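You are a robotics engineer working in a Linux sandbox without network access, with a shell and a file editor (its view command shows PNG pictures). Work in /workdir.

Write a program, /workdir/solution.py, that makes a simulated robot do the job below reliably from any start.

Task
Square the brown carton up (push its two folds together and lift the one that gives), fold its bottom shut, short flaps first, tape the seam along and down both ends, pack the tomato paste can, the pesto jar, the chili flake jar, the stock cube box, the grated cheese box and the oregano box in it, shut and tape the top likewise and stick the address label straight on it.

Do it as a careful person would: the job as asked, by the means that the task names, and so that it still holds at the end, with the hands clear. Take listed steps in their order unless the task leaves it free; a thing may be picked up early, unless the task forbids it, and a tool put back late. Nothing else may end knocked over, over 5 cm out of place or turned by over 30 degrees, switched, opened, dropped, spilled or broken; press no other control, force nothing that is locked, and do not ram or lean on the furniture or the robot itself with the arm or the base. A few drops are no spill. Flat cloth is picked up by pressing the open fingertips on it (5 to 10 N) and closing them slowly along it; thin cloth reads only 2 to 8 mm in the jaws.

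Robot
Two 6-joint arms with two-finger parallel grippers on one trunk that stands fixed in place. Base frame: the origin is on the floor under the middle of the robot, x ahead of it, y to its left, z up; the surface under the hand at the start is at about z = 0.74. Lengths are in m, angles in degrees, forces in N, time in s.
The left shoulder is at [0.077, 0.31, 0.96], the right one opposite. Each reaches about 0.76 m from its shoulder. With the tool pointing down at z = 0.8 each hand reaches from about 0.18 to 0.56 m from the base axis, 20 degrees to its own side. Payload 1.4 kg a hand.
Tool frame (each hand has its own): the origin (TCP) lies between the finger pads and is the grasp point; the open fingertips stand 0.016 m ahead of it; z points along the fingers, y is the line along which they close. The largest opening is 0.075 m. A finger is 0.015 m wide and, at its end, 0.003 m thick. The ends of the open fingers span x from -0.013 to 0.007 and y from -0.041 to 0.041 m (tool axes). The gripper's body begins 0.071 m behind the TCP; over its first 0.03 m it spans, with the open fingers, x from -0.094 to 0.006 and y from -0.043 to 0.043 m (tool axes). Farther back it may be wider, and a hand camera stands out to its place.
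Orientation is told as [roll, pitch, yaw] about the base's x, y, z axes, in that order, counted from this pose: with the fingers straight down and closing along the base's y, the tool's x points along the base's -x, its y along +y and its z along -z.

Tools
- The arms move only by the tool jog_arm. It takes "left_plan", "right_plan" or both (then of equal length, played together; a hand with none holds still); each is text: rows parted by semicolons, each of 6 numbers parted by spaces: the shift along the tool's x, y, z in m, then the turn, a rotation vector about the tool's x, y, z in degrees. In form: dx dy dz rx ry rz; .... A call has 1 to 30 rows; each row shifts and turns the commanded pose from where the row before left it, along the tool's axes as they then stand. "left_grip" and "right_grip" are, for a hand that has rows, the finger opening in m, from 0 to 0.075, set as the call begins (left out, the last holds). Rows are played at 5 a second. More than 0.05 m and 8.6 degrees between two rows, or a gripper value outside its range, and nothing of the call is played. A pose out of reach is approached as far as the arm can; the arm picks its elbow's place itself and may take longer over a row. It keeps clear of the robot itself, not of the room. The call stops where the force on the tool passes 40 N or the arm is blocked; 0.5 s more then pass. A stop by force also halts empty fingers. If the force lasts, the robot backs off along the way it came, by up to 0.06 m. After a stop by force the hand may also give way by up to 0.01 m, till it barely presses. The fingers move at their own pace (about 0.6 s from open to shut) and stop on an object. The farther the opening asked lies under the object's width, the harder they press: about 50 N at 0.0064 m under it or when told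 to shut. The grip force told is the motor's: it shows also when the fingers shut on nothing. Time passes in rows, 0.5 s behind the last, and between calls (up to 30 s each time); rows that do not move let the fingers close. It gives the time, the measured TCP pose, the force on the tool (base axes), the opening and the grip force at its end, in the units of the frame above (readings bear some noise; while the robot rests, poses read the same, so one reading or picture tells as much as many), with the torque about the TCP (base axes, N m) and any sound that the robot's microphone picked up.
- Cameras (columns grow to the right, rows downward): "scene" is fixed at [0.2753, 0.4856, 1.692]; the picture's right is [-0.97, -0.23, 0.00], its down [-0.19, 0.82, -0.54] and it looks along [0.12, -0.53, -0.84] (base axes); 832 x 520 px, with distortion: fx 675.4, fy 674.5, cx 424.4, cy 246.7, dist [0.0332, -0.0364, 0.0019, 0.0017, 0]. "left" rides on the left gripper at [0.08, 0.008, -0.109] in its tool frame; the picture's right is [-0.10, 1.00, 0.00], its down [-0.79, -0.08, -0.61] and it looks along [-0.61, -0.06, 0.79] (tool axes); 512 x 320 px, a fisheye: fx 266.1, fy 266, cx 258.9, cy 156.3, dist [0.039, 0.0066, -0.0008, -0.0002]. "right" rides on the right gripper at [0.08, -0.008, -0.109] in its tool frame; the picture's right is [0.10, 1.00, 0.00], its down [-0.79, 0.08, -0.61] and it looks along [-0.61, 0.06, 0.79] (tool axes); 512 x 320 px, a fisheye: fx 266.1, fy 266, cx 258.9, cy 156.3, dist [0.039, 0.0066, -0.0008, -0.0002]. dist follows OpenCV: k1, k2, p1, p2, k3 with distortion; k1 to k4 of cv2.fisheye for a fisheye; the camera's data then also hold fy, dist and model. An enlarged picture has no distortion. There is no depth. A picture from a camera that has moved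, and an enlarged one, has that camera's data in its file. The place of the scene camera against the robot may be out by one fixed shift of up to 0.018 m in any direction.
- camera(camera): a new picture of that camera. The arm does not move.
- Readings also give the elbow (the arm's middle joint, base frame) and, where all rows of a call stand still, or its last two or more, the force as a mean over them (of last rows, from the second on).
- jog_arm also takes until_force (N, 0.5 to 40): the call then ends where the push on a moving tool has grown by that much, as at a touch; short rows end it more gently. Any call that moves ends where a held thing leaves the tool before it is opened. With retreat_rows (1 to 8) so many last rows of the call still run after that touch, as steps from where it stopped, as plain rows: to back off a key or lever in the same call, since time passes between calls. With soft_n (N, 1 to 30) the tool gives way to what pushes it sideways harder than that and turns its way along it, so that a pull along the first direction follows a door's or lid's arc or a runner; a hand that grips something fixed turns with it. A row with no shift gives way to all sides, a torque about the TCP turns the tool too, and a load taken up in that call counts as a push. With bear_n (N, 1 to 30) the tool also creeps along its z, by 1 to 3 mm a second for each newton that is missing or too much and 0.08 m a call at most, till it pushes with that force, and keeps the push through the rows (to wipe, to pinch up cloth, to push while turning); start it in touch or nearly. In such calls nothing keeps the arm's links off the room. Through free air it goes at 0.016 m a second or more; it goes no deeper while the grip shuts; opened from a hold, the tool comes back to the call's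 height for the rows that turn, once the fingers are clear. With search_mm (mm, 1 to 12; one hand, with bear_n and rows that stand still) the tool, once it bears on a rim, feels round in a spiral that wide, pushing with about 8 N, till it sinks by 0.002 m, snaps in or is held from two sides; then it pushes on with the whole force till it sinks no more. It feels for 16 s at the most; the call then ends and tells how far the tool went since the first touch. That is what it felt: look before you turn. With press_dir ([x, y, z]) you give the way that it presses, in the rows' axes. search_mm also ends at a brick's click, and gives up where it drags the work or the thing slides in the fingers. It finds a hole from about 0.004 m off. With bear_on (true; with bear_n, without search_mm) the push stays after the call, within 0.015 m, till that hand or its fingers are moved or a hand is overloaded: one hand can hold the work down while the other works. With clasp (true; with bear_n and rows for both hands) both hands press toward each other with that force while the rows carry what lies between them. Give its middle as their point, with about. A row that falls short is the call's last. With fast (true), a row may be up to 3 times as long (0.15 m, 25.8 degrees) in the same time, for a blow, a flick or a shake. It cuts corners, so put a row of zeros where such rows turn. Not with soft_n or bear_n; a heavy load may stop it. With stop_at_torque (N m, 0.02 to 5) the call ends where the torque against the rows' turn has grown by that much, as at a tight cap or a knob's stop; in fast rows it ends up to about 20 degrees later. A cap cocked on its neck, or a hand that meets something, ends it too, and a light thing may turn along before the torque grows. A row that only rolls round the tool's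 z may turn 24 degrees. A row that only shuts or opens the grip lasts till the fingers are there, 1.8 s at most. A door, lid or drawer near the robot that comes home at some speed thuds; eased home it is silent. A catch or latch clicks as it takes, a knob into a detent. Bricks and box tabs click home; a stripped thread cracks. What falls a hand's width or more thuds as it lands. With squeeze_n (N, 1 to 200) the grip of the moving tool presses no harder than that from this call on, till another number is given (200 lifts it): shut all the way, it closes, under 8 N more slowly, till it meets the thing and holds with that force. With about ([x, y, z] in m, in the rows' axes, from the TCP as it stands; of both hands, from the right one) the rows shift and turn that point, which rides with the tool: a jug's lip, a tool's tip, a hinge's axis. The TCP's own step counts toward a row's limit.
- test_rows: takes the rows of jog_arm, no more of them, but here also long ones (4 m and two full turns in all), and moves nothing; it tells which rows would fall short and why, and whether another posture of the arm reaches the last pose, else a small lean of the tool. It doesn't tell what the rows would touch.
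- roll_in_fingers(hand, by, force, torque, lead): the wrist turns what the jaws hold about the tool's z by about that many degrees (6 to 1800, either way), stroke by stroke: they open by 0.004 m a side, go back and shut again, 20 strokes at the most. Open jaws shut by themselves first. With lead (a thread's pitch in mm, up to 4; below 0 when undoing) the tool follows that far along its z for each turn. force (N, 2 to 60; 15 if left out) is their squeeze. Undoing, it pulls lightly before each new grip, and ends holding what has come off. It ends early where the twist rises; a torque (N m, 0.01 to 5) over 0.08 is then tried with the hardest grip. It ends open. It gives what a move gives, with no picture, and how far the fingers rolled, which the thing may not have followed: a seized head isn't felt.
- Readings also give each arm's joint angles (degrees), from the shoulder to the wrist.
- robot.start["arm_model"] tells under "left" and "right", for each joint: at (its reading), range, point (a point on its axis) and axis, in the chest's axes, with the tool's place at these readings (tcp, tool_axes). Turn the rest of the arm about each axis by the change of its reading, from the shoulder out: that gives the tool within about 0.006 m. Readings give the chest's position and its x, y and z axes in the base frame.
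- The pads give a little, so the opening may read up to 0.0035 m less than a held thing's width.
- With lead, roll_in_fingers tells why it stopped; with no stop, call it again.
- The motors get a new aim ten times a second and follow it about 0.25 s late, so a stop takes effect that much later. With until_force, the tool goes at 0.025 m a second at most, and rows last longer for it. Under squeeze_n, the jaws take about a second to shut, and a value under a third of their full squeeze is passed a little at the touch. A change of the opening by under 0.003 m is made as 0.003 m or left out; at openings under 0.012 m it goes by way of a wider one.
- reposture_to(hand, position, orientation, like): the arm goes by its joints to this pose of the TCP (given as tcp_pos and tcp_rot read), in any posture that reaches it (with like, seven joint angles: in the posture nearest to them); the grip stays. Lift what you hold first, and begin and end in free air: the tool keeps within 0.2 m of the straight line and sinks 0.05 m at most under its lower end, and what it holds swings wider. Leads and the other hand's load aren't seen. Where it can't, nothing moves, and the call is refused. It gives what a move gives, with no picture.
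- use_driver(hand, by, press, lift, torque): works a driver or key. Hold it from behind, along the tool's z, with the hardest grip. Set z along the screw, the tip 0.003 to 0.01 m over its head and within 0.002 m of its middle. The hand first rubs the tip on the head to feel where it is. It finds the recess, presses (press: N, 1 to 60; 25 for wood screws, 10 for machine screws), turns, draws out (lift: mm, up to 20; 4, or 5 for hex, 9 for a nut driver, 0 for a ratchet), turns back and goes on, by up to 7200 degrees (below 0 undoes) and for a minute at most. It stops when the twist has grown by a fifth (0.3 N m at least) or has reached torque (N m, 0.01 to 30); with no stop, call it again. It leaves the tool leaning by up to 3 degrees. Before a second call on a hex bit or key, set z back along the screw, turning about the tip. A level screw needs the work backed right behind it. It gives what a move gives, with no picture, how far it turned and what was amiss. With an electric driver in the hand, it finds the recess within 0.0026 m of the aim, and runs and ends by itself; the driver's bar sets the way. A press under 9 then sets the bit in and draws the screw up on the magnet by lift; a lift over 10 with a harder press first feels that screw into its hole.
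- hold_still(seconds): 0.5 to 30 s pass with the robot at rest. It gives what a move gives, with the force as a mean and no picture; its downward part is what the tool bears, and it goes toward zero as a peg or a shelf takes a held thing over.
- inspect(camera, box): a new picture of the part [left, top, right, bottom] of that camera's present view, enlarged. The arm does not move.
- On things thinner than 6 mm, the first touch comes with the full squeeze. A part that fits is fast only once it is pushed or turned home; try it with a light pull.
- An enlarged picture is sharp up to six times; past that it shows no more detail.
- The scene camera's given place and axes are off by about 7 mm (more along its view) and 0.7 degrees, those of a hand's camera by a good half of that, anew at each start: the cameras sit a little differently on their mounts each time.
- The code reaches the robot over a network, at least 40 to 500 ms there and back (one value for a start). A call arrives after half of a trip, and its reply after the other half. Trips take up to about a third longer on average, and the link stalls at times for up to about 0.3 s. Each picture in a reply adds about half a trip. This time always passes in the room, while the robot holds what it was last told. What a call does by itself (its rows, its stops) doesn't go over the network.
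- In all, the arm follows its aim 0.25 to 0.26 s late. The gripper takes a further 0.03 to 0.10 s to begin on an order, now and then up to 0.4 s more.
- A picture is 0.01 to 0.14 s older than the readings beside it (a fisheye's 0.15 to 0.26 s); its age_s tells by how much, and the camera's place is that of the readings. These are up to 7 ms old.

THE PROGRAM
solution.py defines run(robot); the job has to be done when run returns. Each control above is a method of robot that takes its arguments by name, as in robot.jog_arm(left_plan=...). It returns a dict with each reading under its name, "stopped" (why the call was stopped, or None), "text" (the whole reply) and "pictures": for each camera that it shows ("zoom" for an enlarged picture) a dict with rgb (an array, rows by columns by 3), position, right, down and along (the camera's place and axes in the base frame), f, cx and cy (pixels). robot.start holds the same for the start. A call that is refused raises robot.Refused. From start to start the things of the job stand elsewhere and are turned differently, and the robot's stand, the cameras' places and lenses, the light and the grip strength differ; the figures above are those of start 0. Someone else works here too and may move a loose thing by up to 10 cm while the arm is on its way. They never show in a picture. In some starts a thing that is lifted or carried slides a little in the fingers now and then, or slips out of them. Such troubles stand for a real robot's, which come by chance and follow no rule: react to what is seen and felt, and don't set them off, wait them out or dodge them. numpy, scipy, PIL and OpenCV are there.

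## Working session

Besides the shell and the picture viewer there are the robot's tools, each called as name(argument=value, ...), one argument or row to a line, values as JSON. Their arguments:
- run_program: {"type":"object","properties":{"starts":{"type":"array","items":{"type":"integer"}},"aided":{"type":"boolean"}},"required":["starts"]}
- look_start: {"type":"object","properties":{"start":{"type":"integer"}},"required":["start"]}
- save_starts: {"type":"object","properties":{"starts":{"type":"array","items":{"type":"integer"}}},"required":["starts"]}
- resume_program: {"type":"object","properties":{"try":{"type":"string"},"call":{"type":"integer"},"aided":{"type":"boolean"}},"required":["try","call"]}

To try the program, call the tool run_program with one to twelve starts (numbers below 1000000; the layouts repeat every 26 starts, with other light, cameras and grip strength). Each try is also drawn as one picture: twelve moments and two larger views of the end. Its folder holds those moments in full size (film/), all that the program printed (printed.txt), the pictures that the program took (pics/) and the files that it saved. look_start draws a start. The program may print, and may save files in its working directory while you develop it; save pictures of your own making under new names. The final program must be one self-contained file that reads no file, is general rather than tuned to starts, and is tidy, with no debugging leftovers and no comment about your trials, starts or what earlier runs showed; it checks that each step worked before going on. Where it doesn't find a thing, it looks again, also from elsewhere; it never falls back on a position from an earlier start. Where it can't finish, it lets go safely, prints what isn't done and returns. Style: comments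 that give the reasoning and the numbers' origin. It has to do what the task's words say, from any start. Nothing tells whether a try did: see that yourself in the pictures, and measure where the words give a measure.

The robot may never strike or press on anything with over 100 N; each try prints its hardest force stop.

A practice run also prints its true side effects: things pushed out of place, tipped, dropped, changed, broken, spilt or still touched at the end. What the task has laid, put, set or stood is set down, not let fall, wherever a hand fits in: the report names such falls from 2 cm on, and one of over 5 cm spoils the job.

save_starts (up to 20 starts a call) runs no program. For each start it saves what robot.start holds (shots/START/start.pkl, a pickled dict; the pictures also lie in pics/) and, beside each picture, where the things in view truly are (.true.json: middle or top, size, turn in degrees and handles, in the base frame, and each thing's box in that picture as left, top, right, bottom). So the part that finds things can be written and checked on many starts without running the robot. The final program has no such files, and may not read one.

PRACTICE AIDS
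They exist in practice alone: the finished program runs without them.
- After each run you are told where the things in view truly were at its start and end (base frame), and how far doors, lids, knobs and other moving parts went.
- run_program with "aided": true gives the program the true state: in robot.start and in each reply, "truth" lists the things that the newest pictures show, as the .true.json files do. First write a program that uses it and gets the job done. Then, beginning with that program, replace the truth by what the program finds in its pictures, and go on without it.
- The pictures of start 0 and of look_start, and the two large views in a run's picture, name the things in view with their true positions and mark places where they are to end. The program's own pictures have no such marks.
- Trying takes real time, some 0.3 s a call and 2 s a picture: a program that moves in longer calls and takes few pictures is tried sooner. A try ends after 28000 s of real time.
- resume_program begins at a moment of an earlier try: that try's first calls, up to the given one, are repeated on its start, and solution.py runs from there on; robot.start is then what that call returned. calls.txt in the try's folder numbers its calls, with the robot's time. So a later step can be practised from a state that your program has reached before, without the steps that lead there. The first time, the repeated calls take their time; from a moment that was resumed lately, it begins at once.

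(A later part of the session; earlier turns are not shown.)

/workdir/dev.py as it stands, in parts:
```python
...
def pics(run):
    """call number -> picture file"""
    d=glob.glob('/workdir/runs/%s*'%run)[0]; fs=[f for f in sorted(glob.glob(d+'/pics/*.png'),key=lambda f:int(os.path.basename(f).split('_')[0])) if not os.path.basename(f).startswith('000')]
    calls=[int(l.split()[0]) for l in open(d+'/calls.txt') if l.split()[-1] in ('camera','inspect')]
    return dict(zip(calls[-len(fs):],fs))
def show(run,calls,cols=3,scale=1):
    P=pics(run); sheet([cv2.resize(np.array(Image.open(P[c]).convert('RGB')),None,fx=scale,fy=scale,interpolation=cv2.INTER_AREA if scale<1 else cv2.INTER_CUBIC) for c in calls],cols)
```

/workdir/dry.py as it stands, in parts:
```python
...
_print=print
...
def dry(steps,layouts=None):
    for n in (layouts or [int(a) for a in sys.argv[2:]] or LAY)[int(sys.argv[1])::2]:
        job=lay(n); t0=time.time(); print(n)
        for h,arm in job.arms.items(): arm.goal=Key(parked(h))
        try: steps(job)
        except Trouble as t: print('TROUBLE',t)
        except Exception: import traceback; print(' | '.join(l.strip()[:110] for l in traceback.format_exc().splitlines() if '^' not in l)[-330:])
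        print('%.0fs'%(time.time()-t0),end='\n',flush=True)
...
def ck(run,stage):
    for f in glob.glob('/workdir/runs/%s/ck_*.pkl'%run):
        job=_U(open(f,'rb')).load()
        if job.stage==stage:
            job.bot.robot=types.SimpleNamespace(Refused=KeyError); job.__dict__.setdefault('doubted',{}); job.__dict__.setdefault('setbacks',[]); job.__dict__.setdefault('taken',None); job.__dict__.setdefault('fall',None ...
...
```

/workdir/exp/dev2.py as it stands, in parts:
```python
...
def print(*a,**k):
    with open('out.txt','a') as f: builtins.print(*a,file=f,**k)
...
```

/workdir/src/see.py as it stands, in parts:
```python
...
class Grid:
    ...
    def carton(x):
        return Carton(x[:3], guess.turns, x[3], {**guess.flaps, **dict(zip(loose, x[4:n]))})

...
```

```bash
cd /workdir && cat src/pack.py
```

```text
def grip_on(solid, azimuth, lean, offset=0.0, depth=0.005):
    T, half = solid
    R = rot(Z, azimuth)
    return pose(T[:3, 3] + (half[2] - depth) * Z + offset * R[:, 0], R @ rot(Y, lean) @ np.diag([1.0, -1.0, -1.0]))


def grips_on(solid, leans, offset=0.0, every=180, depth=0.005):
    return [grip_on(solid, yaw_of(solid[0]) + a, lean, offset, depth) for a in range(0, 360, every if solid[1][1] else 15) for lean in leans]


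def plain_grips(name):
    def grips(solid):
        if rolls(name, solid[1]):
            return grips_on(solid, range(-20, 41, 10), depth=solid[1][2] - 0.004)
        return grips_on(solid, range(-20, 46, 5), 0.004, 90)

    return grips


def grips_to_right(solid):
    """Grips on a lying can or jar, from the side of its lid, with which the hand clears the table both now and upright."""
    return [grip_on(solid, yaw_of(solid[0]) + 180 * (lean < 0), lean, math.copysign(0.014, lean), solid[1][2] - 0.002)
            for lean in (50, 46, 42, -26, -31)]


def slot(carton, name, half, change=(0, 0, 0, 0)):
    """The thing in its slot, and the tool's pose on it."""
    along, across, yaw, lean, offset = GOODS[name][2]
    Q = rot(Z, carton.place[2] + 90)
    yaw += carton.place[2] + 90 + change[2]
    solid = pose(vec(*carton.place[:2], FLOOR + half[2]) + Q @ vec(along / 1000 + change[0], across / 1000 + change[1], 0), rot(Z, yaw)), half
    return solid, grip_on(solid, yaw, lean + change[3], offset / 1000)


def width_in(solid, T):
    """What the jaws of a tool at T close on."""
    F, half = solid
    return 2 * half[0] if half[1] == 0 else 2 * np.abs(T[:3, 1] @ F[:3, :3]) @ half


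def in_the_way(job, name):
    """All that a hand with that thing has to keep clear of, but what it stands on."""
    return TRUNK + job.others(name, 'goods board') + [panel for i, panel in enumerate(job.carton.panels) if i % 3 != 1] + contents(job)


def best_grip(job, name, solid, grips):
    """Cost and pose of the grip that has most room for the open fingers and for the joints; over 1 is too tight."""
    arm, solids = job.arms[LEFT], in_the_way(job, name)
    best = (np.inf, None)

    def effort(T):
        # With under 5 mm to spare on each side, a finger may come down on the thing and tip it.
        return strain(arm, T) + strain(arm, shifted(T, 0.02 * Z)) + math.exp((width_in(solid, T) - 0.068) / 0.003)

    for cost, T in sorted(((effort(T), T) for T in grips), key=first):
        if cost < best[0]:
            best = min(best, (cost + crowding(arm_balls(LEFT, T, gap_for(job, solid, T)), solids), T), key=first)
    return best


def gap_for(job, solid, T):
    return min(OPEN, width_in(solid, T) + (0.012 if in_carton(job, solid[0]) else 0.022))


def take(job, name, T):
    """Grip a thing with the tool at T and lift it, unless a last look shows that it has been moved."""
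    bot, arm, solid, solids = job.bot, job.arms[LEFT], job.things[name], in_the_way(job, name)
    width, gap, deep = width_in(solid, T), gap_for(job, solid, T), in_carton(job, solid[0])
    # Coming along its fingers, the hand has the thing in full view.
    down = way_up(arm, T, gap, None, solids + [TABLE_TOP], 0.2 if deep else 0.07, 0 if deep else 0.8)[::-1]
    bot.travel({LEFT: down[0]}, job.everything() + contents(job), {LEFT: gap}, rest=2)
    seen = glance([bot.picture(LEFT)], name, solid, 0.007)
    if seen is None:
        job.doubt(name, solid[0])
    else:
        down = [shifted(F, (seen - solid[0])[:3, 3] / 2) for F in down]
    bot.move({LEFT: down[:-4]})
    bot.steer({LEFT: [Key(F) for F in down[-4:]]})
    bot.move({LEFT: [arm.goal]}, {LEFT: 0.0}, rest=5, squeeze_n=25)
    trace('note', job, 'grip', 1000 * (arm.gap - width), 1000 * arm.miss())  #D
    if not arm.holds(width):
        bot.move({LEFT: [arm.goal]}, {LEFT: gap}, rest=4)
        bot.move({LEFT: down[::-1]})
        raise Trouble('the fingers did not close on the %s' % name)
    arm.load, arm.weight = carried(skin(solid), inv(T)), (1.0, apply(inv(T), solid[0][:3, 3]))
    job.taken, job.fall = (name, T), None
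    bot.move({LEFT: way_up(arm, down[-1], width, arm.load, solids + [TABLE_TOP], 0.2 if deep else 0.09)[1:]})


def put(job, name, solid, T, check=None):
    """Lower the held thing into that place, let go and come up again; `check` may call it off over the place."""
    bot, arm, width, solids = job.bot, job.arms[LEFT], width_in(solid, T), in_the_way(job, name)
    rise = 0.2 if in_carton(job, solid[0]) else 0.07
    down = way_up(arm, T, width, arm.load, solids, rise)[::-1]
    up = way_up(arm, T, width + 0.007, None, solids + [solid], rise)
    bot.travel({LEFT: down[0]}, job.around(name) + job.carton.panels + contents(job), rest=2)
    if check and not check():
        return False
    bot.move({LEFT: down[:-4]})
    bot.steer({LEFT: [Key(F) for F in down[-5:]]})
    if not arm.holds(width):
        raise Trouble('the %s has left the fingers' % name)
    trace('note', job, 'put', 1000 * (arm.gap - width), 1000 * arm.miss())  #D
    arm.load = arm.weight = job.taken = None
    job.things[name] = solid
    bot.move({LEFT: [arm.goal]}, {LEFT: width + 0.007}, rest=3)
    bot.move({LEFT: up[1:]})
    return True


def restage(job, name, grips, wanted, room=0.025):
    """Move a thing by one of the grips to where, and turned so that, the hand can take it with one of the wanted ones."""
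    solid, others, upright = job.things[name], job.others(name, 'goods board') + job.carton.panels, grips is grips_to_right
    cost, T = best_grip(job, name, solid, grips(solid))
    half, held = half_of(name) if upright else solid[1], pose(NO_SHIFT, rot(Y, -90 * upright)) @ inv(solid[0]) @ T
    best = (np.inf,)
    for x, y in sorted(itertools.product(job.table_edge + np.arange(0.05, 0.31, 0.025), np.arange(0.0, 0.56, 0.025)),
                       key=lambda spot: math.dist(spot, solid[0][:2, 3])):
        for turn in sorted(range(-150, 181, 30), key=abs):
            there = resting(job, pose((x, y, 0), rot(Z, turn) @ solid[0][:3, :3]), half)
            inside = inside_of(job.things['goods board'], skin(there))
            if (inside.min() > -0.004 or inside.max() < -0.01) and clearance(skin(there), others) > room and not in_carton(job, there[0]):
                total = best_grip(job, name, there, [there[0] @ held])[0] + abs(turn) / 900
                if total < best[0]:
                    best = min(best, (total + best_grip(job, name, there, wanted(there))[0], there), key=first)
        if best[0] < 0.4:
            break
    trace('note', job, 'restage', name, cost, best[0])  #D
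    if max(cost, best[0]) > 2:
        raise Trouble('the hand finds no room to take the %s' % name)
    take(job, name, T)
    put(job, name, best[1], best[1][0] @ held)


def grip_cost(job, name, grips=None):
    """The cost of the best of those grips, or of any plain one, as the thing now rests."""
    return best_grip(job, name, job.things[name], (grips or plain_grips(name))(job.things[name]))[0]


def make_ready(job, name, wanted):
    """Have the thing stand upright where the hand can take it with one of the wanted grips."""
    if min(grip_cost(job, name, wanted), grip_cost(job, name)) > 1.5:
        gap, other = min((clearance(skin(job.things[name]), [job.things[n]]) if n in job.things else 1, n) for n in GOODS if n != name)
        if gap < 0.05:
            restage(job, other, plain_grips(other), plain_grips(other), 0.07)
    if rolls(name, job.things[name][1]):
        if grip_cost(job, name, grips_to_right) > 1.0:
            restage(job, name, plain_grips(name), grips_to_right)
        restage(job, name, grips_to_right, wanted)
    if grip_cost(job, name, wanted) > 1.0:
        restage(job, name, plain_grips(name), wanted)


def free_slot(job, name, half):
    """How to change the thing's slot so that the hand has most room there; by much only if something fell into it."""
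    arm, carton, solids = job.arms[LEFT], job.carton, in_the_way(job, name)
    later = [slot(carton, other, half_of(other))[0] for other in GOODS if other != name and other not in job.packed]

    def cost(change):
        there, T = slot(carton, name, half, change)
        return (crowding(arm_balls(LEFT, T, width_in(there, T) + 0.006, carried(skin(there), inv(T))), solids) + strain(arm, T)
                + sum(min(crowding(skin(there), [other]), 2) for other in later))

    def bettered(start):
        return start + least(lambda step: cost(start + step), (0.004, 0.004, 5, 4))

    change = bettered(np.zeros(4))
    trace('note', job, 'slot', cost(change))  #D
    if cost(change) > 4:
        along, across, yaw, lean, _ = GOODS[name][2]
        tries = CHANCE.uniform(-1, 1, (1500, 4)) * (0.09, 0.055, 35, 35) - (along / 1000, across / 1000, yaw, lean)
        change = min([change] + [bettered(bettered(start)) for start in sorted(tries, key=cost)[:6]], key=cost)
        trace('note', job, 'other slot', cost(change), change)  #D
    return change


def pack_next(job, carton):
    """Pack the next of the goods.  The carton has to stand where the left hand reaches all slots still empty."""
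    bot, todo = job.bot, [name for name in GOODS if name not in job.packed]
    yield min(job.arms[LEFT].margin(shifted(slot(carton, name, half_of(name))[1], h * Z)) for name in todo for h in (0, 0.045)) / 5
    yield
    name = todo[0]
    half = half_of(name) if half_of(name)[1] == 0 else job.things[name][1]

    def wanted(solid):
        return grips_on(solid, [GOODS[name][2][3] + change[3]], GOODS[name][2][4] / 1000)

    def still_there():
        views = [bot.picture(LEFT)]
        _, share, seen = fit_carton(views, job.carton, 0.01, 1.0)
        trace('over', job, views, share, seen)  #D
        return share > 0.45 and np.linalg.norm(seen.middle - job.carton.middle) < 0.012 and abs(seen.place[2] - job.carton.place[2]) < 3

    job.park(RIGHT)
    # What has fallen into the carton is taken up again and set down properly, unless no hand fits in there.
    if not in_carton(job, job.things[name][0]) or grip_cost(job, name) <= 2:
        change = free_slot(job, name, half)
        make_ready(job, name, wanted)
        take(job, name, best_grip(job, name, job.things[name], wanted(job.things[name]))[1])
        if not put(job, name, *slot(job.carton, name, half, change), still_there):
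            job.look_at_carton()
            job.park(RIGHT)
            put(job, name, *slot(job.carton, name, half, change))
    there = job.things[name]
    seen = glance(job.look(LEFT, skin(there)[2::3, :3], distance=0.3), name, there, 0.02)
    job.packed[name] = inv(job.carton.T) @ (there[0] if seen is None else seen), there[1]
    del job.things[name]
    job.taken = job.fall = None


def pack(job, liked):
    if not job.goods_seen:
        look_at_goods(job)
    job.goods_seen = False
    job.do(pack_next, liked)
    job.goods_seen = True
```

```bash
cd /workdir && grep -n "" runs/109_start106/out.txt | sed -n '/stage 9/,+40p' | cut -c1-260 | head -70; sed -n 335,366p runs/109_start106/calls.txt
```

```text
335 721.6 s camera
336 721.9 s camera
337 730.7 s jog_arm
338 733.0 s jog_arm
339 733.2 s camera
340 740.1 s jog_arm
341 741.4 s jog_arm
342 741.6 s camera
343 744.8 s jog_arm
344 745.0 s camera
345 751.1 s jog_arm
346 760.2 s jog_arm
347 760.4 s camera
348 761.4 s jog_arm
349 762.8 s jog_arm
350 763.9 s jog_arm
351 765.0 s jog_arm
352 766.1 s jog_arm
353 768.6 s jog_arm
354 771.5 s jog_arm
355 775.4 s jog_arm
356 776.3 s jog_arm
357 777.2 s jog_arm
358 778.1 s jog_arm
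359 779.2 s jog_arm
360 780.3 s jog_arm
361 781.2 s jog_arm
362 782.8 s jog_arm
363 784.5 s jog_arm
364 788.5 s jog_arm
365 788.6 s camera
366 790.1 s jog_arm
```

```bash
cd /workdir && awk '/^ *3[3-6][0-9] /' runs/109_start106/out.txt | cut -c1-240 | head -60; head -c 1500 runs/109_start106/out.txt | tail -c 600; cat exp/dev2.py
```

```text
330 pinch right 2.7 (-2.23,-3.12,3.26)
336 LOOK95 99,42,10 k3 384,-42,-0 sh92 90,90,90,90/-0,-1,1,0 
345 slot 0.757
345 restage stock cube box 0.98 0.514
361 put 0.5 (2.3,1.2,1.5)
,0.893) 0.472
127 LOOK90 154,96 k1 428,-59,1 sh92 2,89,-0,90/1,0,2,-2 
== 4 fold the short bottom flaps: call 127 t 305 cpu 43
127 fold (0.428,-0.0594,1.47) 0.00237
127 slide (0.45,-0.12,36) 0.805
133 felt {-0.00509 -0.00421}
140 LOOK80 92,-102 k1 444,-126,32 sh92 5,88,0,91/3,-0,2,-1 
140 fold (0.444,-0.126,32.4) 0.768
161 LOOK82 138,-23 k1 454,-117,33 sh92 53,88,54,91/-1,0,4,-0 
== 5 fold the long bottom flaps: call 161 t 378 cpu 51
[tape 58][glance 64 64 d-1,-3][tape 65]182 tape (0.454,-0.117,33) 1
[glance 69 71 d3,-3]<248 snap>259 LOOK87 76,40 k1 452,-121,32 sh92 90,90,90,90/2,1,2,-0 
261 t

# ---------------- dev helpers ----------------
import pickle, builtins, time, sys, json, traceback
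np.set_printoptions(precision=3,suppress=True,linewidth=200)
def print(*a,**k):
    with open('out.txt','a') as f: builtins.print(*a,file=f,**k)
def mm(v,k=1000): return ','.join('%d'%round(x*k) for x in v)
_call=Bot.call
def _logged(self,name,**k):
    r=_call(self,name,**k); self.n=getattr(self,'n',0)+1
    if not hasattr(self,'truth'): self.truth={t['name']:t for t in self.robot.start.get('truth',[])}
    if 'truth' in r: self.now={t['name']:t for t in r['truth']}; self.truth.update(self.now)
    for a in r:
        if 'reach' in a or 'short' in a: print('   !',self.n,a,r[a])
        elif ('sound' in a or 'heard' in a) and 'rip' not in str(r[a]): print('<%d %s>'%(self.n,str(r[a])[:24]),end='')
    if r.get('stopped'): print('   STOP',self.n,r['stopped'][:70]); self.stop={a:b for a,b in r.items() if a!='pictures'}
    return r
Bot.call=_logged
def true_state(job,near):
    """True carton (aided runs) as a Carton, tilt off that rest, from the newest truth."""
    T=getattr(job.bot,'now',{}); sh=near.shear; flaps=dict(near.flaps); names=[]
    if 'brown carton back wall' in T: sh=180-T['brown carton back wall']['now']
    for n in ('left wall','right wall'):
        if 'brown carton '+n in T: sh=T['brown carton '+n]['now']
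    for w in WALLS:
        names.append('brown carton'+('' if w=='front' else ' %s wall'%w))
        for e,n in ((-1,'bottom'),(1,'top')):
            names.append('brown carton %s %s flap'%(w,n))
            if names[-1] in T and 'now' in T[names[-1]]: flaps[w,e]=T[names[-1]]['now']
    if sum(n in T for n in names)<3: return None
    def res(x):
        P=carton_panels(near.T@small_pose(x*[1,1,1,100,100,100]),sh,flaps)
        return np.concatenate([p[0][:3,3]-T[n]['centre'] for n,p in zip(names,P) if n in T]+[x*1e-3])
    F=near.T@small_pose(least_squares(res,np.zeros(6)).x*[1,1,1,100,100,100])
    C=Carton((*F[:2,3],math.degrees(math.atan2(-F[0,0],F[1,0]))),near.turns,sh,flaps)
    return C,np.linalg.norm(rotvec(F[:3,:3]@C.T[:3,:3].T))
def state(C): return 'k%d %s,%.0f sh%.0f '%(C.turns,mm(C.place[:2]),C.place[2],C.shear)+'/'.join(','.join('%.0f'%C.angle(w,e) for w in WALLS) for e in (BOTTOM,TOP))
def off(C,t):
    if not t: return ''
    d=np.abs(np.r_[(C.place-t[0].place)*(170,170,.5),(C.shear-t[0].shear)/4,[(C.angle(*f)-t[0].angle(*f))/9 for f in FLAPS],t[1]/3])
    return '| TRUE '+state(t[0])+' t%.0f'%t[1] if d.max()>1 else ''
def exerted(arm,at=None):
    at=arm.goal.at if at is None else at
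    J=jacobian(arm.hand,arm.q,apply(forward(arm.hand,arm.q),at))[:3]; w=vec(.1,.1,.1,1,1,1)
    tau=STIFFNESS*np.radians(arm.aim-arm.q)
    if arm.weight: tau=tau-arm.weight[0]*jacobian(arm.hand,arm.q,apply(forward(arm.hand,arm.q),arm.weight[1]))[2]
    return np.linalg.lstsq(J.T*w[:,None],tau*w,rcond=None)[0]
VERBOSE=set()
def short(a):
    if isinstance(a,float): return '%.3g'%a
    if isinstance(a,dict): return '{'+' '.join(short(v) for v in a.values())+'}'
    if isinstance(a,(list,tuple,np.ndarray)): return '('+','.join(short(v) for v in a)+')'
    return str(a)
def keep_views(job,views,tag):
    pickle.dump(([{a:b for a,b in v.__dict__.items() if a not in('smooth','screens')} for v in views],getattr(job.bot,'now',None)),open('views_%04d_%s.pkl'%(job.bot.n,tag),'wb'))
def trace(what,job,*a):
    if what=='glance': print('[glance %s %d d%s]'%(a[0][:5],100*a[1],mm(a[2][:2])),end=''); return
    n=job.n if what=='steer' else job.bot.n
    if what=='steer' and 'steer' in VERBOSE: print(' '.join(mm(job.arms[h].miss(k))+'F'+mm(exerted(job.arms[h]),1) for h,k in zip(*a)),end=' | ')
    if what=='note': print(n,*map(short,a))
    if what=='found':
        name,score,T=a; t=job.bot.truth.get({'label':'address label','gun board':'packing board'}.get(name,name))
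        print('[%s %d%s]'%(name.split()[0],100*score,' e'+mm(T[:2,3]-t['centre'][:2]) if t else ''),end='')
    if what=='carton':
        fits,views=a; _,sh,C=max(fits,key=first); keep_views(job,views,'carton'); t=true_state(job,C)
        print(n,'LOOK%d'%(100*sh),mm([f[0] for f in fits],1),state(C),off(C,t))
    if what=='goods' and job.fall is not None: keep_views(job,a[0],'goods'); pickle.dump(a[1:],open('goods_%04d.pkl'%n,'wb')); save(job,'fall')
    if what=='over':
        views,sh,C=a; keep_views(job,views,'over'); pickle.dump((job.carton.place,job.carton.shear,job.carton.flaps),open('over_%04d.pkl'%n,'wb')); print('[over %d d%s]'%(100*sh,mm((C.place-job.carton.place)*(1,1,.001))),end='')
    if what=='spy' and 'spy' in VERBOSE:
        t=true_state(job,job.carton); print(n,'  spy',state(t[0])+' t%.0f'%t[1] if t else '',' '.join(mm(r.miss()) for r in job.arms.values()))
class _P(pickle.Pickler):
    def persistent_id(self,o): return 'C:'+o.__name__ if isinstance(o,type) and globals().get(o.__name__) is o and o.__module__==Job.__module__ else None
class _U(pickle.Unpickler):
    def persistent_load(self,p): return globals()[p[2:]]
def save(job,name):
    r,rep=job.bot.robot,job.bot.reply; job.bot.robot=None; job.bot.reply={k:v for k,v in rep.items() if k!='pictures'}
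    with open('ck_%.2f_%.4f.pkl'%(rep['t'],rep['left_tcp_pos'][0]),'wb') as f: _P(f).dump(job)
    job.bot.robot,job.bot.reply=r,rep; print('== %s: call %d t %.0f cpu %.0f'%(name,job.bot.n,rep['t'],time.process_time()))
def load(robot):
    import glob
    t,x=robot.start['t'],robot.start['left_tcp_pos'][0]
    if t==0: job=Job(robot); job.stage=0
    else:
        def d(f): a=f.split('ck_')[1][:-4].split('_'); return abs(float(a[0])-t)+300*abs(float(a[1])-x)
        f=min(sorted(glob.glob('/workdir/runs/*/ck_*.*_*.pkl'))[::-1],key=d); print('resume',f[14:],'%.2f'%d(f))
        job=_U(open(f,'rb')).load(); job.bot.robot=robot; job.bot.n0=job.bot.n; job.__dict__.setdefault('doubted',{}); job.__dict__.setdefault('setbacks',[]); job.__dict__.setdefault('taken',None); job.__dict__.setdefault('fall',None); job.packed={n:(F if isinstance(F,tuple) else (F,half_of(n))) for n,F in job.packed.items()}
    JOB[0]=job
    return job
def guarded(f):
    def run(robot):
        try: f(robot)
        except Exception as e: print('FAILED',repr(e)[:200],' < '.join('%s:%d'%(f.name,f.lineno) for f in traceback.extract_tb(e.__traceback__)[::-1][:7]))
    return run
def split_calls(when,rows=2,spy=True):
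    """From now on, calls for which when(n) holds are sent a few rows at a time, with the readings printed."""
    play=Bot.play
    def parts(self,aims,grips=None,**o):
        if not when(self): return play(self,aims,grips,**o)
        for i in range(0,max(map(len,aims.values())),rows):
            play(self,{h:q[i:i+rows] for h,q in aims.items()},grips,**o)
            s=' '.join('%s %s F%s R%s'%(h[0],mm(apply(self.arms[h].tool(),self.arms[h].goal.at)),mm(exerted(self.arms[h]),1),mm(self.reply[h+'_wrist_force'],1)) for h in aims)
            t=spy and true_state(JOB[0],JOB[0].carton)
            print('   ',i,s,state(t[0])[:22]+' t%.0f'%t[1] if t else '')
    Bot.play=parts
JOB=[None]
def go_on(robot,last=99):
    job=load(robot); S=stages(job)
    while job.stage<=min(last,len(S)-1):
        name,done,attempt=S[job.stage]; was=job.bot.__dict__.get('n')
        CHANCE.bit_generator.state=np.random.default_rng(0).bit_generator.state
        if not accomplish(job,done,attempt): print('GAVE UP',name); return job
        job.stage+=1
        if job.bot.n!=was: save(job,'%d %s'%(job.stage-1,name))
    job.park(*HANDS); print('END'); return job
_play0=Bot.play
def _play1(self,aims,grips=None,**o):
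    was={h:self.arms[h].aim for h in aims}
    try: return _play0(self,aims,grips,**o)
    except Trouble as t:
        if not hasattr(self,'stop'): raise
        import re
        m=re.search(r'row (\d+)',str(t)); i=int(m.group(1)) if m else 1
        for h,q in aims.items():
            q=[was[h]]+q
            print('    ',h[0],len(q)-1,'rows; aims',*[mm(a,1) for a in q[max(i-2,0):i+1]],'read',mm(self.stop[h+'_joint angles'],1),'tcp',mm(self.stop[h+'_tcp_pos']),'F',mm(self.stop[h+'_wrist_force'],1),'from',mm(q[0],1))
        raise
Bot.play=_play1
def load_from(robot,run,stage):
    """A stage's checkpoint, with the arms as they stand now."""
    import glob
    job=next(j for j in (_U(open(f,'rb')).load() for f in glob.glob('/workdir/runs/%s/ck_*.pkl'%run)) if j.stage==stage)
    job.bot.robot=robot; job.__dict__.setdefault('doubted',{}); job.__dict__.setdefault('setbacks',[]); JOB[0]=job
    job.bot.call('hold_still',seconds=0.5); job.bot.regain(*HANDS)
    return job
```

```bash
cd /workdir && sed -n 1,12p runs/109_start106/out.txt | cut -c1-300; grep -n -A6 "361 put" runs/109_start106/out.txt | cut -c1-300; cat src/survey.py; cat > tmp/a.py <<'E'
exec(open('/workdir/dev.py').read())
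P=pics('109_start106'); print([c for c in P if 335<c<375])
show('109_start106',[342,347,365,367 if 367 in P else 365],2)
E
python3 tmp/a.py
```

```text
[edge 72][instruction 51][tape 66][label 46 e2,5][gun 36 e2,4][chili 50 e-2,3][grated 51 e0,4][pesto 59 e-3,5][stock 42 e-2,5][tomato 36 e1,7][oregano 59 e-1,1][goods 39 e0,5]== 0 find the things: call 52 t 107 cpu 19
52 opening (0.464,-0.218,-11.9) 0.684
56 close look (-0.00257,-0.00405,0.776) {(20,20) (12,40)}
58 floor (0.741,0.742)
60 felt {-0.00629 -0.00313} 0.398
61 gave 0.0107
73 LOOK92 100,-56 k0 471,-221,-18 sh88 -2,2,-0,1/1,2,2,2 
== 1 open the carton: call 73 t 174 cpu 23
73 tip_over (0.471,-0.221,-18) 0.772
73 tumble (0.471,-0.221,-18) (0.43,-0.06,0) 0.772
78 pinch left 2.7 (-1.36,1.52,-1.29)
84 pinch right 2.5 (-0.36,-1.97,1.61)
59:361 put 0.5 (2.3,1.2,1.5)
60-<362 thud>[glance 8 0 d-6,-6]Backing off: the stock cube box is no longer where it was
61-377 LOOK93 128 k3 384,-41,-1 sh91 90,90,90,90/0,1,0,1 
62-[chili 49 e0,5][grated 45 e-1,2][pesto 38 e3,-6]384 locate stock 0.19 (0.278,0.294,0.211,0.223)
63-[stock 25 e458,-101][tomato 29 e5,0][oregano 60 e-1,2]384 pack_next (0.384,-0.0411,-0.668) 2
64-385 slot 0.553
65-385 restage stock cube box 0.645 0.513


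GUN_TOPS = [part(0.085, 0.027, 0.805, 0.073, 0, RED), part(-0.037, 0, 0.793, 0.127, 0.0215, RED)]      # core and handle
LABEL_TOPS = [part(0, 0, 0.815, 0.114, 0.076, WHITE), part(0.03, 0, 0.815, 0.106, 0.114, DARK)]        # label and feeder


def calibrate_arms(job):
    """Look at the flat carton from six postures of each arm, and fit the arms' errors to its outline."""
    bot = job.bot
    job.travel({h: arm.goal.T for h, arm in job.arms.items()}, {h: OPEN for h in HANDS})
    job.park(*HANDS)
    views = [bot.picture(camera) for camera in ('scene', *HANDS)]
    for attempt in range(3):
        try:
            if attempt:
                views = []
                for hand in HANDS:
                    views += job.look(hand, area((0.3, -0.35), (0.6, 0.2), TABLE), 1 + attempt, distance=0.4)
                    job.park(hand)
            middle, views = Carton(find_flat_carton(views)).middle, []
            for hand, arm in job.arms.items():
                frames = [T for T in lookouts(arm, middle, -Z, (0.27, 0.4), 40 + 5 * attempt)[attempt::3]
                          if is_free(arm, T, job.around(), job.arms[OTHER[hand]].balls())]
                for T in spread_out(hand, frames, 6):
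                    job.travel({hand: T}, rest=2)
                    views.append(bot.picture(hand))
                job.park(hand)
            job.carton = Carton(calibrate(bot, views, find_flat_carton(views)))
            return views
        except Trouble as trouble:
            print('Looking again:', trouble)
    raise Trouble('the flat carton cannot be made out')


def find_gun(job, views, low=(0.2, -0.8), high=(0.62, -0.3)):
    """It lies on its side at the right, its handle to the outside."""
    T = job.seek(RIGHT, 'tape gun', views, GUN_TOPS, low, high, range(40, 141, 5), enough=0.4)
    job.gun = refine(views, GUN_TOPS, T)[0] @ pose(NO_SHIFT, np.diag([1.0, -1.0, -1.0]))
    job.gun[2, 3] = GUN_HEIGHT
    job.things.update(gun_solids(job.gun))


def find_label(job, views, low=(0.4, -0.7), high=(0.78, -0.1)):
    """Its free edge points roughly at the robot."""
    T = job.seek(RIGHT, 'label', views, LABEL_TOPS, low, high, range(-60, 61, 5))
    T = refine(views, LABEL_TOPS, T)[0]
    job.label = T @ pose((-LABEL_LENGTH / 2, 0, LABEL_HEIGHT - T[2, 3]))
    job.things['feeder'] = job.label @ pose((0.082, 0, -0.0375)), vec(0.06, 0.059, 0.0375)
    job.things['label'] = job.label @ pose((0.015, 0, 0)), vec(0.015, LABEL_WIDTH / 2, 0.002)


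def find_board(job, hand, name, views, size, middle, reach, angles):
    T = job.seek(hand, name, views, [part(0, 0, BOARD_TOP, *size, WOOD)], middle - reach, middle + reach, angles, enough=0.2)
    job.things[name] = shifted(T, (TABLE + BOARD_TOP) / 2 * Z), vec(*size, BOARD_TOP - TABLE) / 2


def survey(job):
    """Calibrate the arms and find all that matters on the table."""
    earlier = calibrate_arms(job)
    views = {}
    for hand, low, high in ((RIGHT, (0.25, -0.72), (0.7, -0.25)), (LEFT, (0.28, 0.08), (0.72, 0.48))):
        views[hand] = [v for v in earlier if v.hand == hand]
        views[hand] += job.look(hand, area(low, high, TABLE + 0.05), 4, distance=0.33)
        job.park(hand)
    both = views[LEFT] + views[RIGHT]
    # The table's edge runs across in front of the robot, and the card leans back from its foot 0.5 m behind that.
    job.table_edge = job.seek(LEFT, 'edge of the table', both, [part(0, 0, TABLE, 0, 0.9)], (0.15, -0.12), (0.42, -0.08))[0, 3]
    foot = job.seek(LEFT, 'instruction card', both, [part(0, 0, TABLE + 0.002, 0, 0.42)],
                    (job.table_edge + 0.42, -0.3), (job.table_edge + 0.57, 0.2), range(-20, 21, 2), enough=0.45)
    job.things['card'] = foot @ pose(TABLE * Z, rot(Y, 25)) @ pose((0.02, 0, 0.15)), vec(0.02, 0.22, 0.15)
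    job.park(LEFT)
    find_gun(job, views[RIGHT])
    find_label(job, views[RIGHT])
    find_board(job, RIGHT, 'gun board', views[RIGHT], (0.33, 0.15), apply(job.gun, (0.05, -0.016, 0))[:2], 0.11,
               yaw_of(job.gun) + np.arange(-32, 33, 4))
    T, half = job.things['gun board']
    job.things['wall'] = wall_at(min(-0.66, apply(T, half * CORNERS)[:, 1].min() - 0.05))
    job.park(RIGHT)
    find_goods(job, views[LEFT], (0.25, 0.0), (0.75, 0.55))
    find_board(job, LEFT, 'goods board', views[LEFT], (0.29, 0.2), np.mean([job.things[n][0][:2, 3] for n in GOODS], 0), 0.05,
               range(-32, 33, 4))
    del job.things['clutter']
[336, 339, 342, 344, 347, 365]
```

View /workdir/runs/109_start106/pics/000_scene.png

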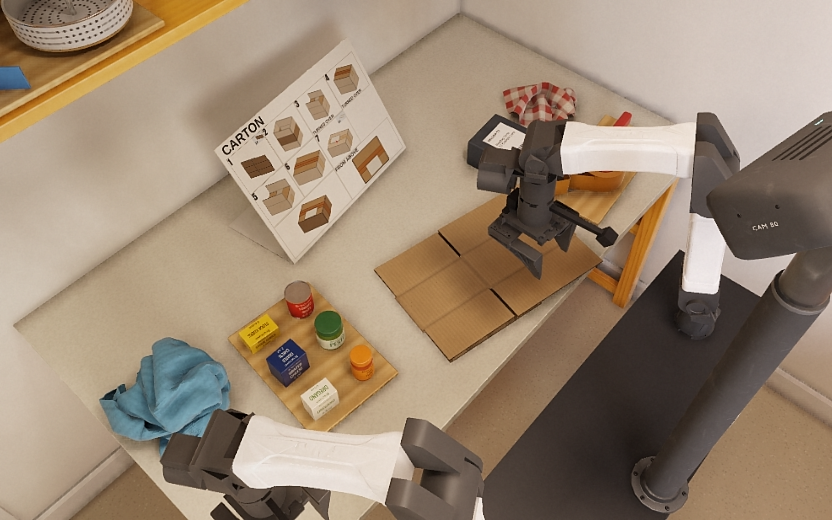

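```bash
cd /workdir && cat > tmp/a.py <<'E'
exec(open('/workdir/dry.py').read())
import glob
for d in sorted(glob.glob('/workdir/runs/10[0279]_*')):
    try: j=ck(d.split('/')[-1],1)
    except Exception as e: _print(d,e); continue
    n=int(d.split('start')[1])
    _print(n%26,n,'%.3f'%j.table_edge,'card %.3f'%j.things['card'][0][0,3],'carton',np.round(j.carton.place,3),'board',np.round(j.things['goods board'][0][:2,3],3), 'gunb',np.round(j.things['gun board'][0][:2,3],3))
E
python3 tmp/a.py | sort -n; cat > tmp/b.py <<'E'
exec(open('/workdir/dev.py').read())
show('109_start106',[347,365],2)
E
python3 tmp/b.py; cat src/job.py
```

```text
0 78 0.249 card 0.798 carton [ 0.389 -0.209 -3.691] board [0.456 0.167] gunb [ 0.376 -0.605]
1 79 0.300 card 0.878 carton [ 0.473 -0.153  6.677] board [0.505 0.216] gunb [ 0.434 -0.589]
2 106 0.300 card 0.885 carton [  0.464  -0.218 -11.878] board [0.588 0.18 ] gunb [ 0.446 -0.622]
2 80 0.300 card 0.891 carton [  0.464  -0.222 -12.426] board [0.588 0.176] gunb [ 0.443 -0.625]
3 81 0.300 card 0.866 carton [ 0.498 -0.002 -8.905] board [0.542 0.385] gunb [ 0.448 -0.382]
4 82 0.303 card 0.850 carton [ 0.493 -0.02   0.645] board [0.487 0.307] gunb [ 0.421 -0.441]
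5 83 0.249 card 0.818 carton [ 0.439 -0.167 28.648] board [0.464 0.183] gunb [ 0.356 -0.629]
6 84 0.252 card 0.825 carton [ 0.439 -0.004  3.589] board [0.413 0.332] gunb [ 0.39  -0.486]
7 85 0.252 card 0.801 carton [ 0.459 -0.201  4.749] board [0.448 0.191] gunb [ 0.398 -0.629]
8 60 0.300 card 0.873 carton [ 0.478 -0.192 -7.354] board [0.522 0.184] gunb [ 0.418 -0.614]
8 86 0.300 card 0.870 carton [ 0.479 -0.191 -7.719] board [0.524 0.187] gunb [ 0.418 -0.613]
9 61 0.249 card 0.800 carton [ 0.509 -0.085 18.842] board [0.458 0.27 ] gunb [ 0.39 -0.48]
9 87 0.252 card 0.800 carton [ 0.509 -0.085 18.488] board [0.457 0.269] gunb [ 0.388 -0.479]
10 62 0.252 card 0.837 carton [ 0.457 -0.012 25.156] board [0.44 0.34] gunb [ 0.384 -0.443]
10 88 0.252 card 0.840 carton [ 0.457 -0.012 25.297] board [0.44 0.34] gunb [ 0.381 -0.443]
11 63 0.300 card 0.885 carton [ 0.447 -0.168 -5.835] board [0.517 0.216] gunb [ 0.423 -0.568]
11 89 0.300 card 0.882 carton [ 0.447 -0.169 -5.796] board [0.517 0.216] gunb [ 0.423 -0.568]
12 90 0.252 card 0.840 carton [ 0.5   -0.048 24.582] board [0.464 0.324] gunb [ 0.398 -0.466]
13 65 0.252 card 0.828 carton [ 0.468 -0.19  35.079] board [0.45  0.171] gunb [ 0.366 -0.581]
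13 91 0.252 card 0.825 carton [ 0.469 -0.191 35.169] board [0.451 0.174] gunb [ 0.362 -0.582]
14 66 0.201 card 0.777 carton [ 0.365 -0.122  2.541] board [0.468 0.22 ] gunb [ 0.329 -0.553]
14 92 0.201 card 0.771 carton [ 0.365 -0.122  2.401] board [0.468 0.222] gunb [ 0.33  -0.553]
15 67 0.300 card 0.849 carton [ 0.509 -0.037  9.861] board [0.488 0.31 ] gunb [ 0.44  -0.459]
15 93 0.300 card 0.847 carton [ 0.51  -0.037  9.594] board [0.488 0.31 ] gunb [ 0.439 -0.459]
16 68 0.300 card 0.890 carton [  0.494  -0.119 -10.993] board [0.478 0.251] gunb [ 0.449 -0.521]
17 69 0.351 card 0.942 carton [ 0.506 -0.074  8.003] board [0.553 0.264] gunb [ 0.454 -0.488]
17 95 0.351 card 0.942 carton [ 0.505 -0.074  7.853] board [0.552 0.263] gunb [ 0.455 -0.488]
18 70 0.252 card 0.795 carton [ 0.479 -0.043 10.567] board [0.464 0.312] gunb [ 0.385 -0.465]
19 71 0.351 card 0.915 carton [ 0.498 -0.022  1.337] board [0.554 0.316] gunb [ 0.464 -0.43 ]
20 72 0.252 card 0.820 carton [ 0.475 -0.168 26.023] board [0.462 0.172] gunb [ 0.352 -0.63 ]
21 73 0.252 card 0.820 carton [ 0.435 -0.066  4.412] board [0.445 0.271] gunb [ 0.382 -0.503]
22 100 0.351 card 0.927 carton [  0.509  -0.061 -12.208] board [0.548 0.322] gunb [ 0.466 -0.464]
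22 74 0.351 card 0.927 carton [  0.509  -0.06  -12.36 ] board [0.548 0.32 ] gunb [ 0.468 -0.464]
23 101 0.201 card 0.759 carton [  0.383  -0.002 -17.987] board [0.359 0.337] gunb [ 0.342 -0.48 ]
23 75 0.201 card 0.756 carton [  0.384  -0.001 -17.905] board [0.359 0.336] gunb [ 0.337 -0.478]
24 76 0.201 card 0.748 carton [ 0.391 -0.074  0.185] board [0.414 0.263] gunb [ 0.322 -0.486]
25 103 0.201 card 0.744 carton [ 0.388 -0.074 -1.   ] board [0.413 0.264] gunb [ 0.319 -0.482]
25 77 0.201 card 0.745 carton [ 0.389 -0.073 -0.55 ] board [0.415 0.263] gunb [ 0.319 -0.485]


TRUNK = [box((0.02, 0, 0.83), (0.25, 0.8, 0.05)), box((0.0, 0, 1.3), (0.06, 0.06, 0.9))]     # shelf and mast
TABLE_TOP = box((0.6, 0, TABLE - 0.02), (0.9, 2.0, 0.04))
BOARD_TOP = TABLE + 0.009           # of the two wooden boards that the goods and the tape gun lie on
PLACE_SCALE = vec(1, 0.7, 0.003)    # how much x, y and a degree of turn count when places are compared
AMPLE = 0.55                        # a merit with which a step is carried out as the carton stands


def rate(step, floor=-np.inf):
    """Let a step plan, and return its least merit (1 is ample, under 0 fails).

    A step is a generator: it yields merits while it plans, then None, and then moves the arms.
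    """
    worst = 2.0
    for merit in step:
        if merit is None or min(worst, merit) <= floor:
            return worst if merit is None else min(worst, merit)
        worst = min(worst, merit)
    return worst


def perform(step):
    for _ in step:
        pass


def best_of(steps, count=14):
    """Of (label, step) in the order of liking, the first with ample merit or else the best: merit, label, step."""
    best = (0.0, None, None)
    for label, step in itertools.islice(steps, count):
        merit = rate(step, best[0] + 0.05 * bool(best[0]))
        if merit > best[0] + 0.05 * bool(best[0]):
            best = (merit, label, step)
        if merit > AMPLE:
            break
    return best


def area(low, high, height):
    return np.array([(x, y, height) for x in np.linspace(low[0], high[0], 8) for y in np.linspace(low[1], high[1], 8)])


def wall_at(y):
    """The room's wall at the table's right end."""
    return box((0.5, y - 0.1, 1.1), (1.6, 0.2, 1.0))


class Job:
    """What is known of the table, and the ways to look at it."""

    def __init__(self, robot):
        self.bot = Bot(robot)
        self.arms = self.bot.arms
        self.carton = self.gun = self.gun_home = self.label = self.label_skew = self.table_edge = None
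        self.gun_grip = None        # the tool's pose in the gun's frame
        self.packed = {}            # name: solid, in the carton's frame
        self.taken = None           # name of the one in the left hand, and the tool's pose where it was gripped
        self.fall = None            # over which place of the table a thing has left the fingers
        self.doubted = {}           # name: where a last look before gripping did not show it
        self.setbacks = []          # where the carton stood, or was slid to, each time that the present step got no further
        self.goods_seen = False     # whether nothing has gone amiss since the last look at the goods
        # Solids of all else around.  Till they are found, keep over 0.1 m and short of the instruction card.
        self.things = {'clutter': box((0.6, 0, TABLE + 0.05), (0.9, 2.0, 0.1)), 'card': box((0.82, 0, 0.95), (0.4, 1.2, 0.4)),
                       'wall': wall_at(-0.66)}

    def around(self, *but):
        """All that the arms must keep clear of, except the carton and the things named."""
        return TRUNK + [TABLE_TOP] + self.others(*but)

    def others(self, *but):
        return [solid for name, solid in self.things.items() if name not in but]

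    def everything(self):
        return self.around() + (self.carton.panels if self.carton else [])

    def travel(self, goals, grips=None, rest=0):
        self.bot.travel(goals, self.everything(), grips, rest=rest)

    def park(self, *hands):
        if hands:
            self.travel({h: parked(h) for h in hands})

    def withdraw(self):
        """Out of whatever the hands have run into: ease off, draw back along the fingers and upward, and park."""
        for hand, arm in self.arms.items():
            if arm.weight:
                self.bot.play({hand: [arm.aim] * 8}, {hand: 0.0})
                if arm.gap < 0.008:
                    arm.load = arm.weight = None
                    self.fall = arm.goal.T[:2, 3]
            for back in (0.0, 0.015, 0.025, 0.04):
                # Fingers that are shut on a flap would drag the carton along.
                grip = {hand: 0.02} if arm.load is None and arm.grip == 0 and arm.gap > 0.0015 else None
                try:
                    self.bot.move({hand: [eased(arm.goal, back * unit(Z - 1.2 * arm.goal.T[:3, 2]))]}, grip, step=0.01, rest=2)
                except Trouble:
                    continue
        self.park(*HANDS)

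    def room(self, carton, frames=None):
        """Merit of the carton's place, or of its poses on a way: 15 mm from other things is ample."""
        edges = np.vstack([apply(F, half * (a, 0, b)) for F, half in carton.panels for a in np.linspace(-1, 1, 9) for b in (-1, 0, 1)])
        balls = np.column_stack([apply(inv(carton.T), edges), np.full(len(edges), BOARD / 2)])
        return min(clearance(carried(balls, T), self.others() + [SHELF]) for T in frames or [carton.T]) / 0.015

    def footing(self, carton):
        """Merit of its stand on the table.  A corner may overhang, the more the broader the carton stands."""
        walls = np.vstack([apply(F, half * CORNERS) for F, half in carton.panels[::3]])
        return (walls[:, 0].min() - self.table_edge + (0.005, 0.025, 0.005, 0.05)[carton.turns]) / 0.015

    def look(self, hand, points, count=1, direction=-Z, distance=0.3, earlier=()):
        """Pictures from `count` places that between them show the points, above all those not yet well seen."""
        arm, views = self.arms[hand], []
        for _ in range(count):
            wanted = np.ones(len(points))
            for view in [*earlier, *views]:
                near = np.linalg.norm(points - view.T[:3, 3], axis=1) < 1.4 * distance
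                wanted *= np.where(near & view.shows(points), 0.3, 1)
            aside = 0.3 * rot(Z, 137 * (len(earlier) + len(views))) @ X * bool(earlier or views)
            self.travel({hand: vantage(arm, points, wanted, unit(direction) + aside, distance, self.everything(),
                                       self.arms[OTHER[hand]].balls())}, {hand: OPEN}, rest=2)
            views.append(self.bot.picture(hand))
            views[-1].screens = self.carton.panels if self.carton else []
        return views

    def search(self, hand, name, views, points, finder, enough):
        """What the finder finds in the views; if it is not clearly there, look from elsewhere and add to them."""
        for more in (0, 1, 1, 2):
            views += self.look(hand, points, more, earlier=views)
            score, found = finder()
            if isinstance(found, np.ndarray): trace('found', self, name, score, found)  #D
            if score > enough:
                return found
        raise Trouble('the %s is not to be seen' % name)

    def seek(self, hand, name, views, parts, low, high, angles=(0,), enough=0.3):
        return self.search(hand, name, views, area(low, high, parts[0][0][0][2, 3]),
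                           lambda: find(views, parts, low, high, angles, cell=0.003), enough)

    def doubt(self, name, T):
        """A last look has not shown the thing at T: give up, unless it has been found there again since it last did not."""
        before, self.doubted[name] = self.doubted.get(name), T[:3, 3]
        if before is None or np.linalg.norm(before - T[:3, 3]) > 0.008:
            raise Trouble('the %s is no longer where it was' % name)

    def look_at_carton(self, *guesses):
        """See with the empty hands how the carton stands, in one of the ways guessed; the first is the likeliest."""
        guesses, views, hands = guesses or [self.carton], [], [h for h in HANDS if self.arms[h].load is None]
        # Where a hand stands, the carton is not.
        both = np.vstack([arm.balls() for arm in self.arms.values()])
        obstacles = self.around() + [panel for guess in guesses for panel in guess.panels if clearance(both, [panel]) > 0]
        points = np.vstack([guess.corners for guess in guesses])
        self.park(*(h for h in HANDS if h not in hands))
        for ahead, distance, enough in ((0.35, 0.38, 0.72), (0.9, 0.44, 0.66), (0.0, 0.32, 0.55)):
            goals, avoid = {}, np.array([(*guesses[0].middle[:2], z, 0.01) for z in (0.95, 1.0, 1.05, 1.1, 1.15)])
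            avoid = np.vstack([avoid] + [self.arms[h].balls() for h in HANDS if h not in hands])
            for hand in hands:
                goals[hand] = vantage(self.arms[hand], points, np.ones(len(points)), (ahead, -0.8 * SIDE[hand], -1), distance, obstacles, avoid)
                avoid = np.vstack([avoid, self.arms[hand].balls(goals[hand], OPEN)])
            self.bot.travel(goals, obstacles, {h: OPEN for h in hands}, rest=2)
            views += [self.bot.picture(hand) for hand in hands]
            fits = [fit_carton(views, guess) for guess in guesses]
            _, share, carton = max(fits, key=lambda fit: fit[0] + 10 * (fit is fits[0]))
            trace('carton', self, fits, views)  #D
            if share > enough and len(views) > 1:
                self.carton = carton
                return
        raise Trouble('the carton does not stand in any way that was foreseen')

    def places(self, liked, turns=0):
        """The carton at places that have room for it, the nearest to one of the liked ones first."""
        grid = np.array(list(itertools.product(np.arange(self.table_edge + 0.05, 0.61, 0.02), np.arange(-0.24, 0.13, 0.03), range(-24, 43, 6))))
        cost = cdist(grid * PLACE_SCALE, np.array(liked) * PLACE_SCALE).min(1) + 0.15 * np.linalg.norm((grid - self.carton.place) * PLACE_SCALE, axis=1)
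        offered = np.zeros((0, 3))
        for place in grid[np.argsort(cost)]:
            # Near neighbours of a place that did not do are skipped, or the search would get nowhere.
            if cdist([place * PLACE_SCALE], offered).min(initial=1) > 0.012 + 0.002 * len(offered):
                carton = max((self.carton.at(place + y * Y, turns) for y in (0, 0.012, -0.012)), key=lambda c: min(self.room(c), 1))
                if self.footing(carton) > AMPLE and self.room(carton) > AMPLE:
                    offered = np.vstack([offered, place * PLACE_SCALE])
                    yield carton

    def expect(self, step, *outcomes):
        """Carry out a planned step, and then see which of the outcomes it had."""
        try:
            perform(step)
            self.carton = outcomes[0]
        except Trouble as trouble:
            print('Backing off:', trouble)
            self.withdraw()
            outcomes = outcomes[::-1]
        self.look_at_carton(*outcomes)

    def balked(self, carton):
        """Whether the present step has failed twice with the carton standing so."""
        return sum(np.linalg.norm((place - carton.place) * PLACE_SCALE) < 0.025 for place in self.setbacks) > 1

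    def do(self, step, liked, *arguments):
        """Carry out a step.  If the arms cannot where the carton stands, slide it first to where they can."""
        def by_way_of(there):
            yield from itertools.takewhile(lambda merit: merit is not None, step(self, there, *arguments))
            yield from slide(self, self.carton, there)

        enough, there = AMPLE, None
        for moves in range(5):
            plan = step(self, self.carton, *arguments)
            here = min(rate(plan, 0.0), 0.1 if self.balked(self.carton) else 2)
            trace('note', self, step.__name__, self.carton.place, here)  #D
            if here > enough or moves == 4:
                break
            if there:
                self.setbacks.append(there.place)
            merit, there, move = best_of(((carton, by_way_of(carton)) for carton in self.places(liked) if not self.balked(carton)),
                                         14 * min(1 + len(self.setbacks), 5))
            if there is None or merit < here + 0.15 and here > 0:
                break
            trace('note', self, 'slide', there.place, merit)  #D
            self.expect(move, there, self.carton)
            if np.linalg.norm((there.place - self.carton.place) * PLACE_SCALE) < 0.025:
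                enough = 0.25
        if here <= 0:
            raise Trouble('the arms find no way to do it')
        perform(plan)
```

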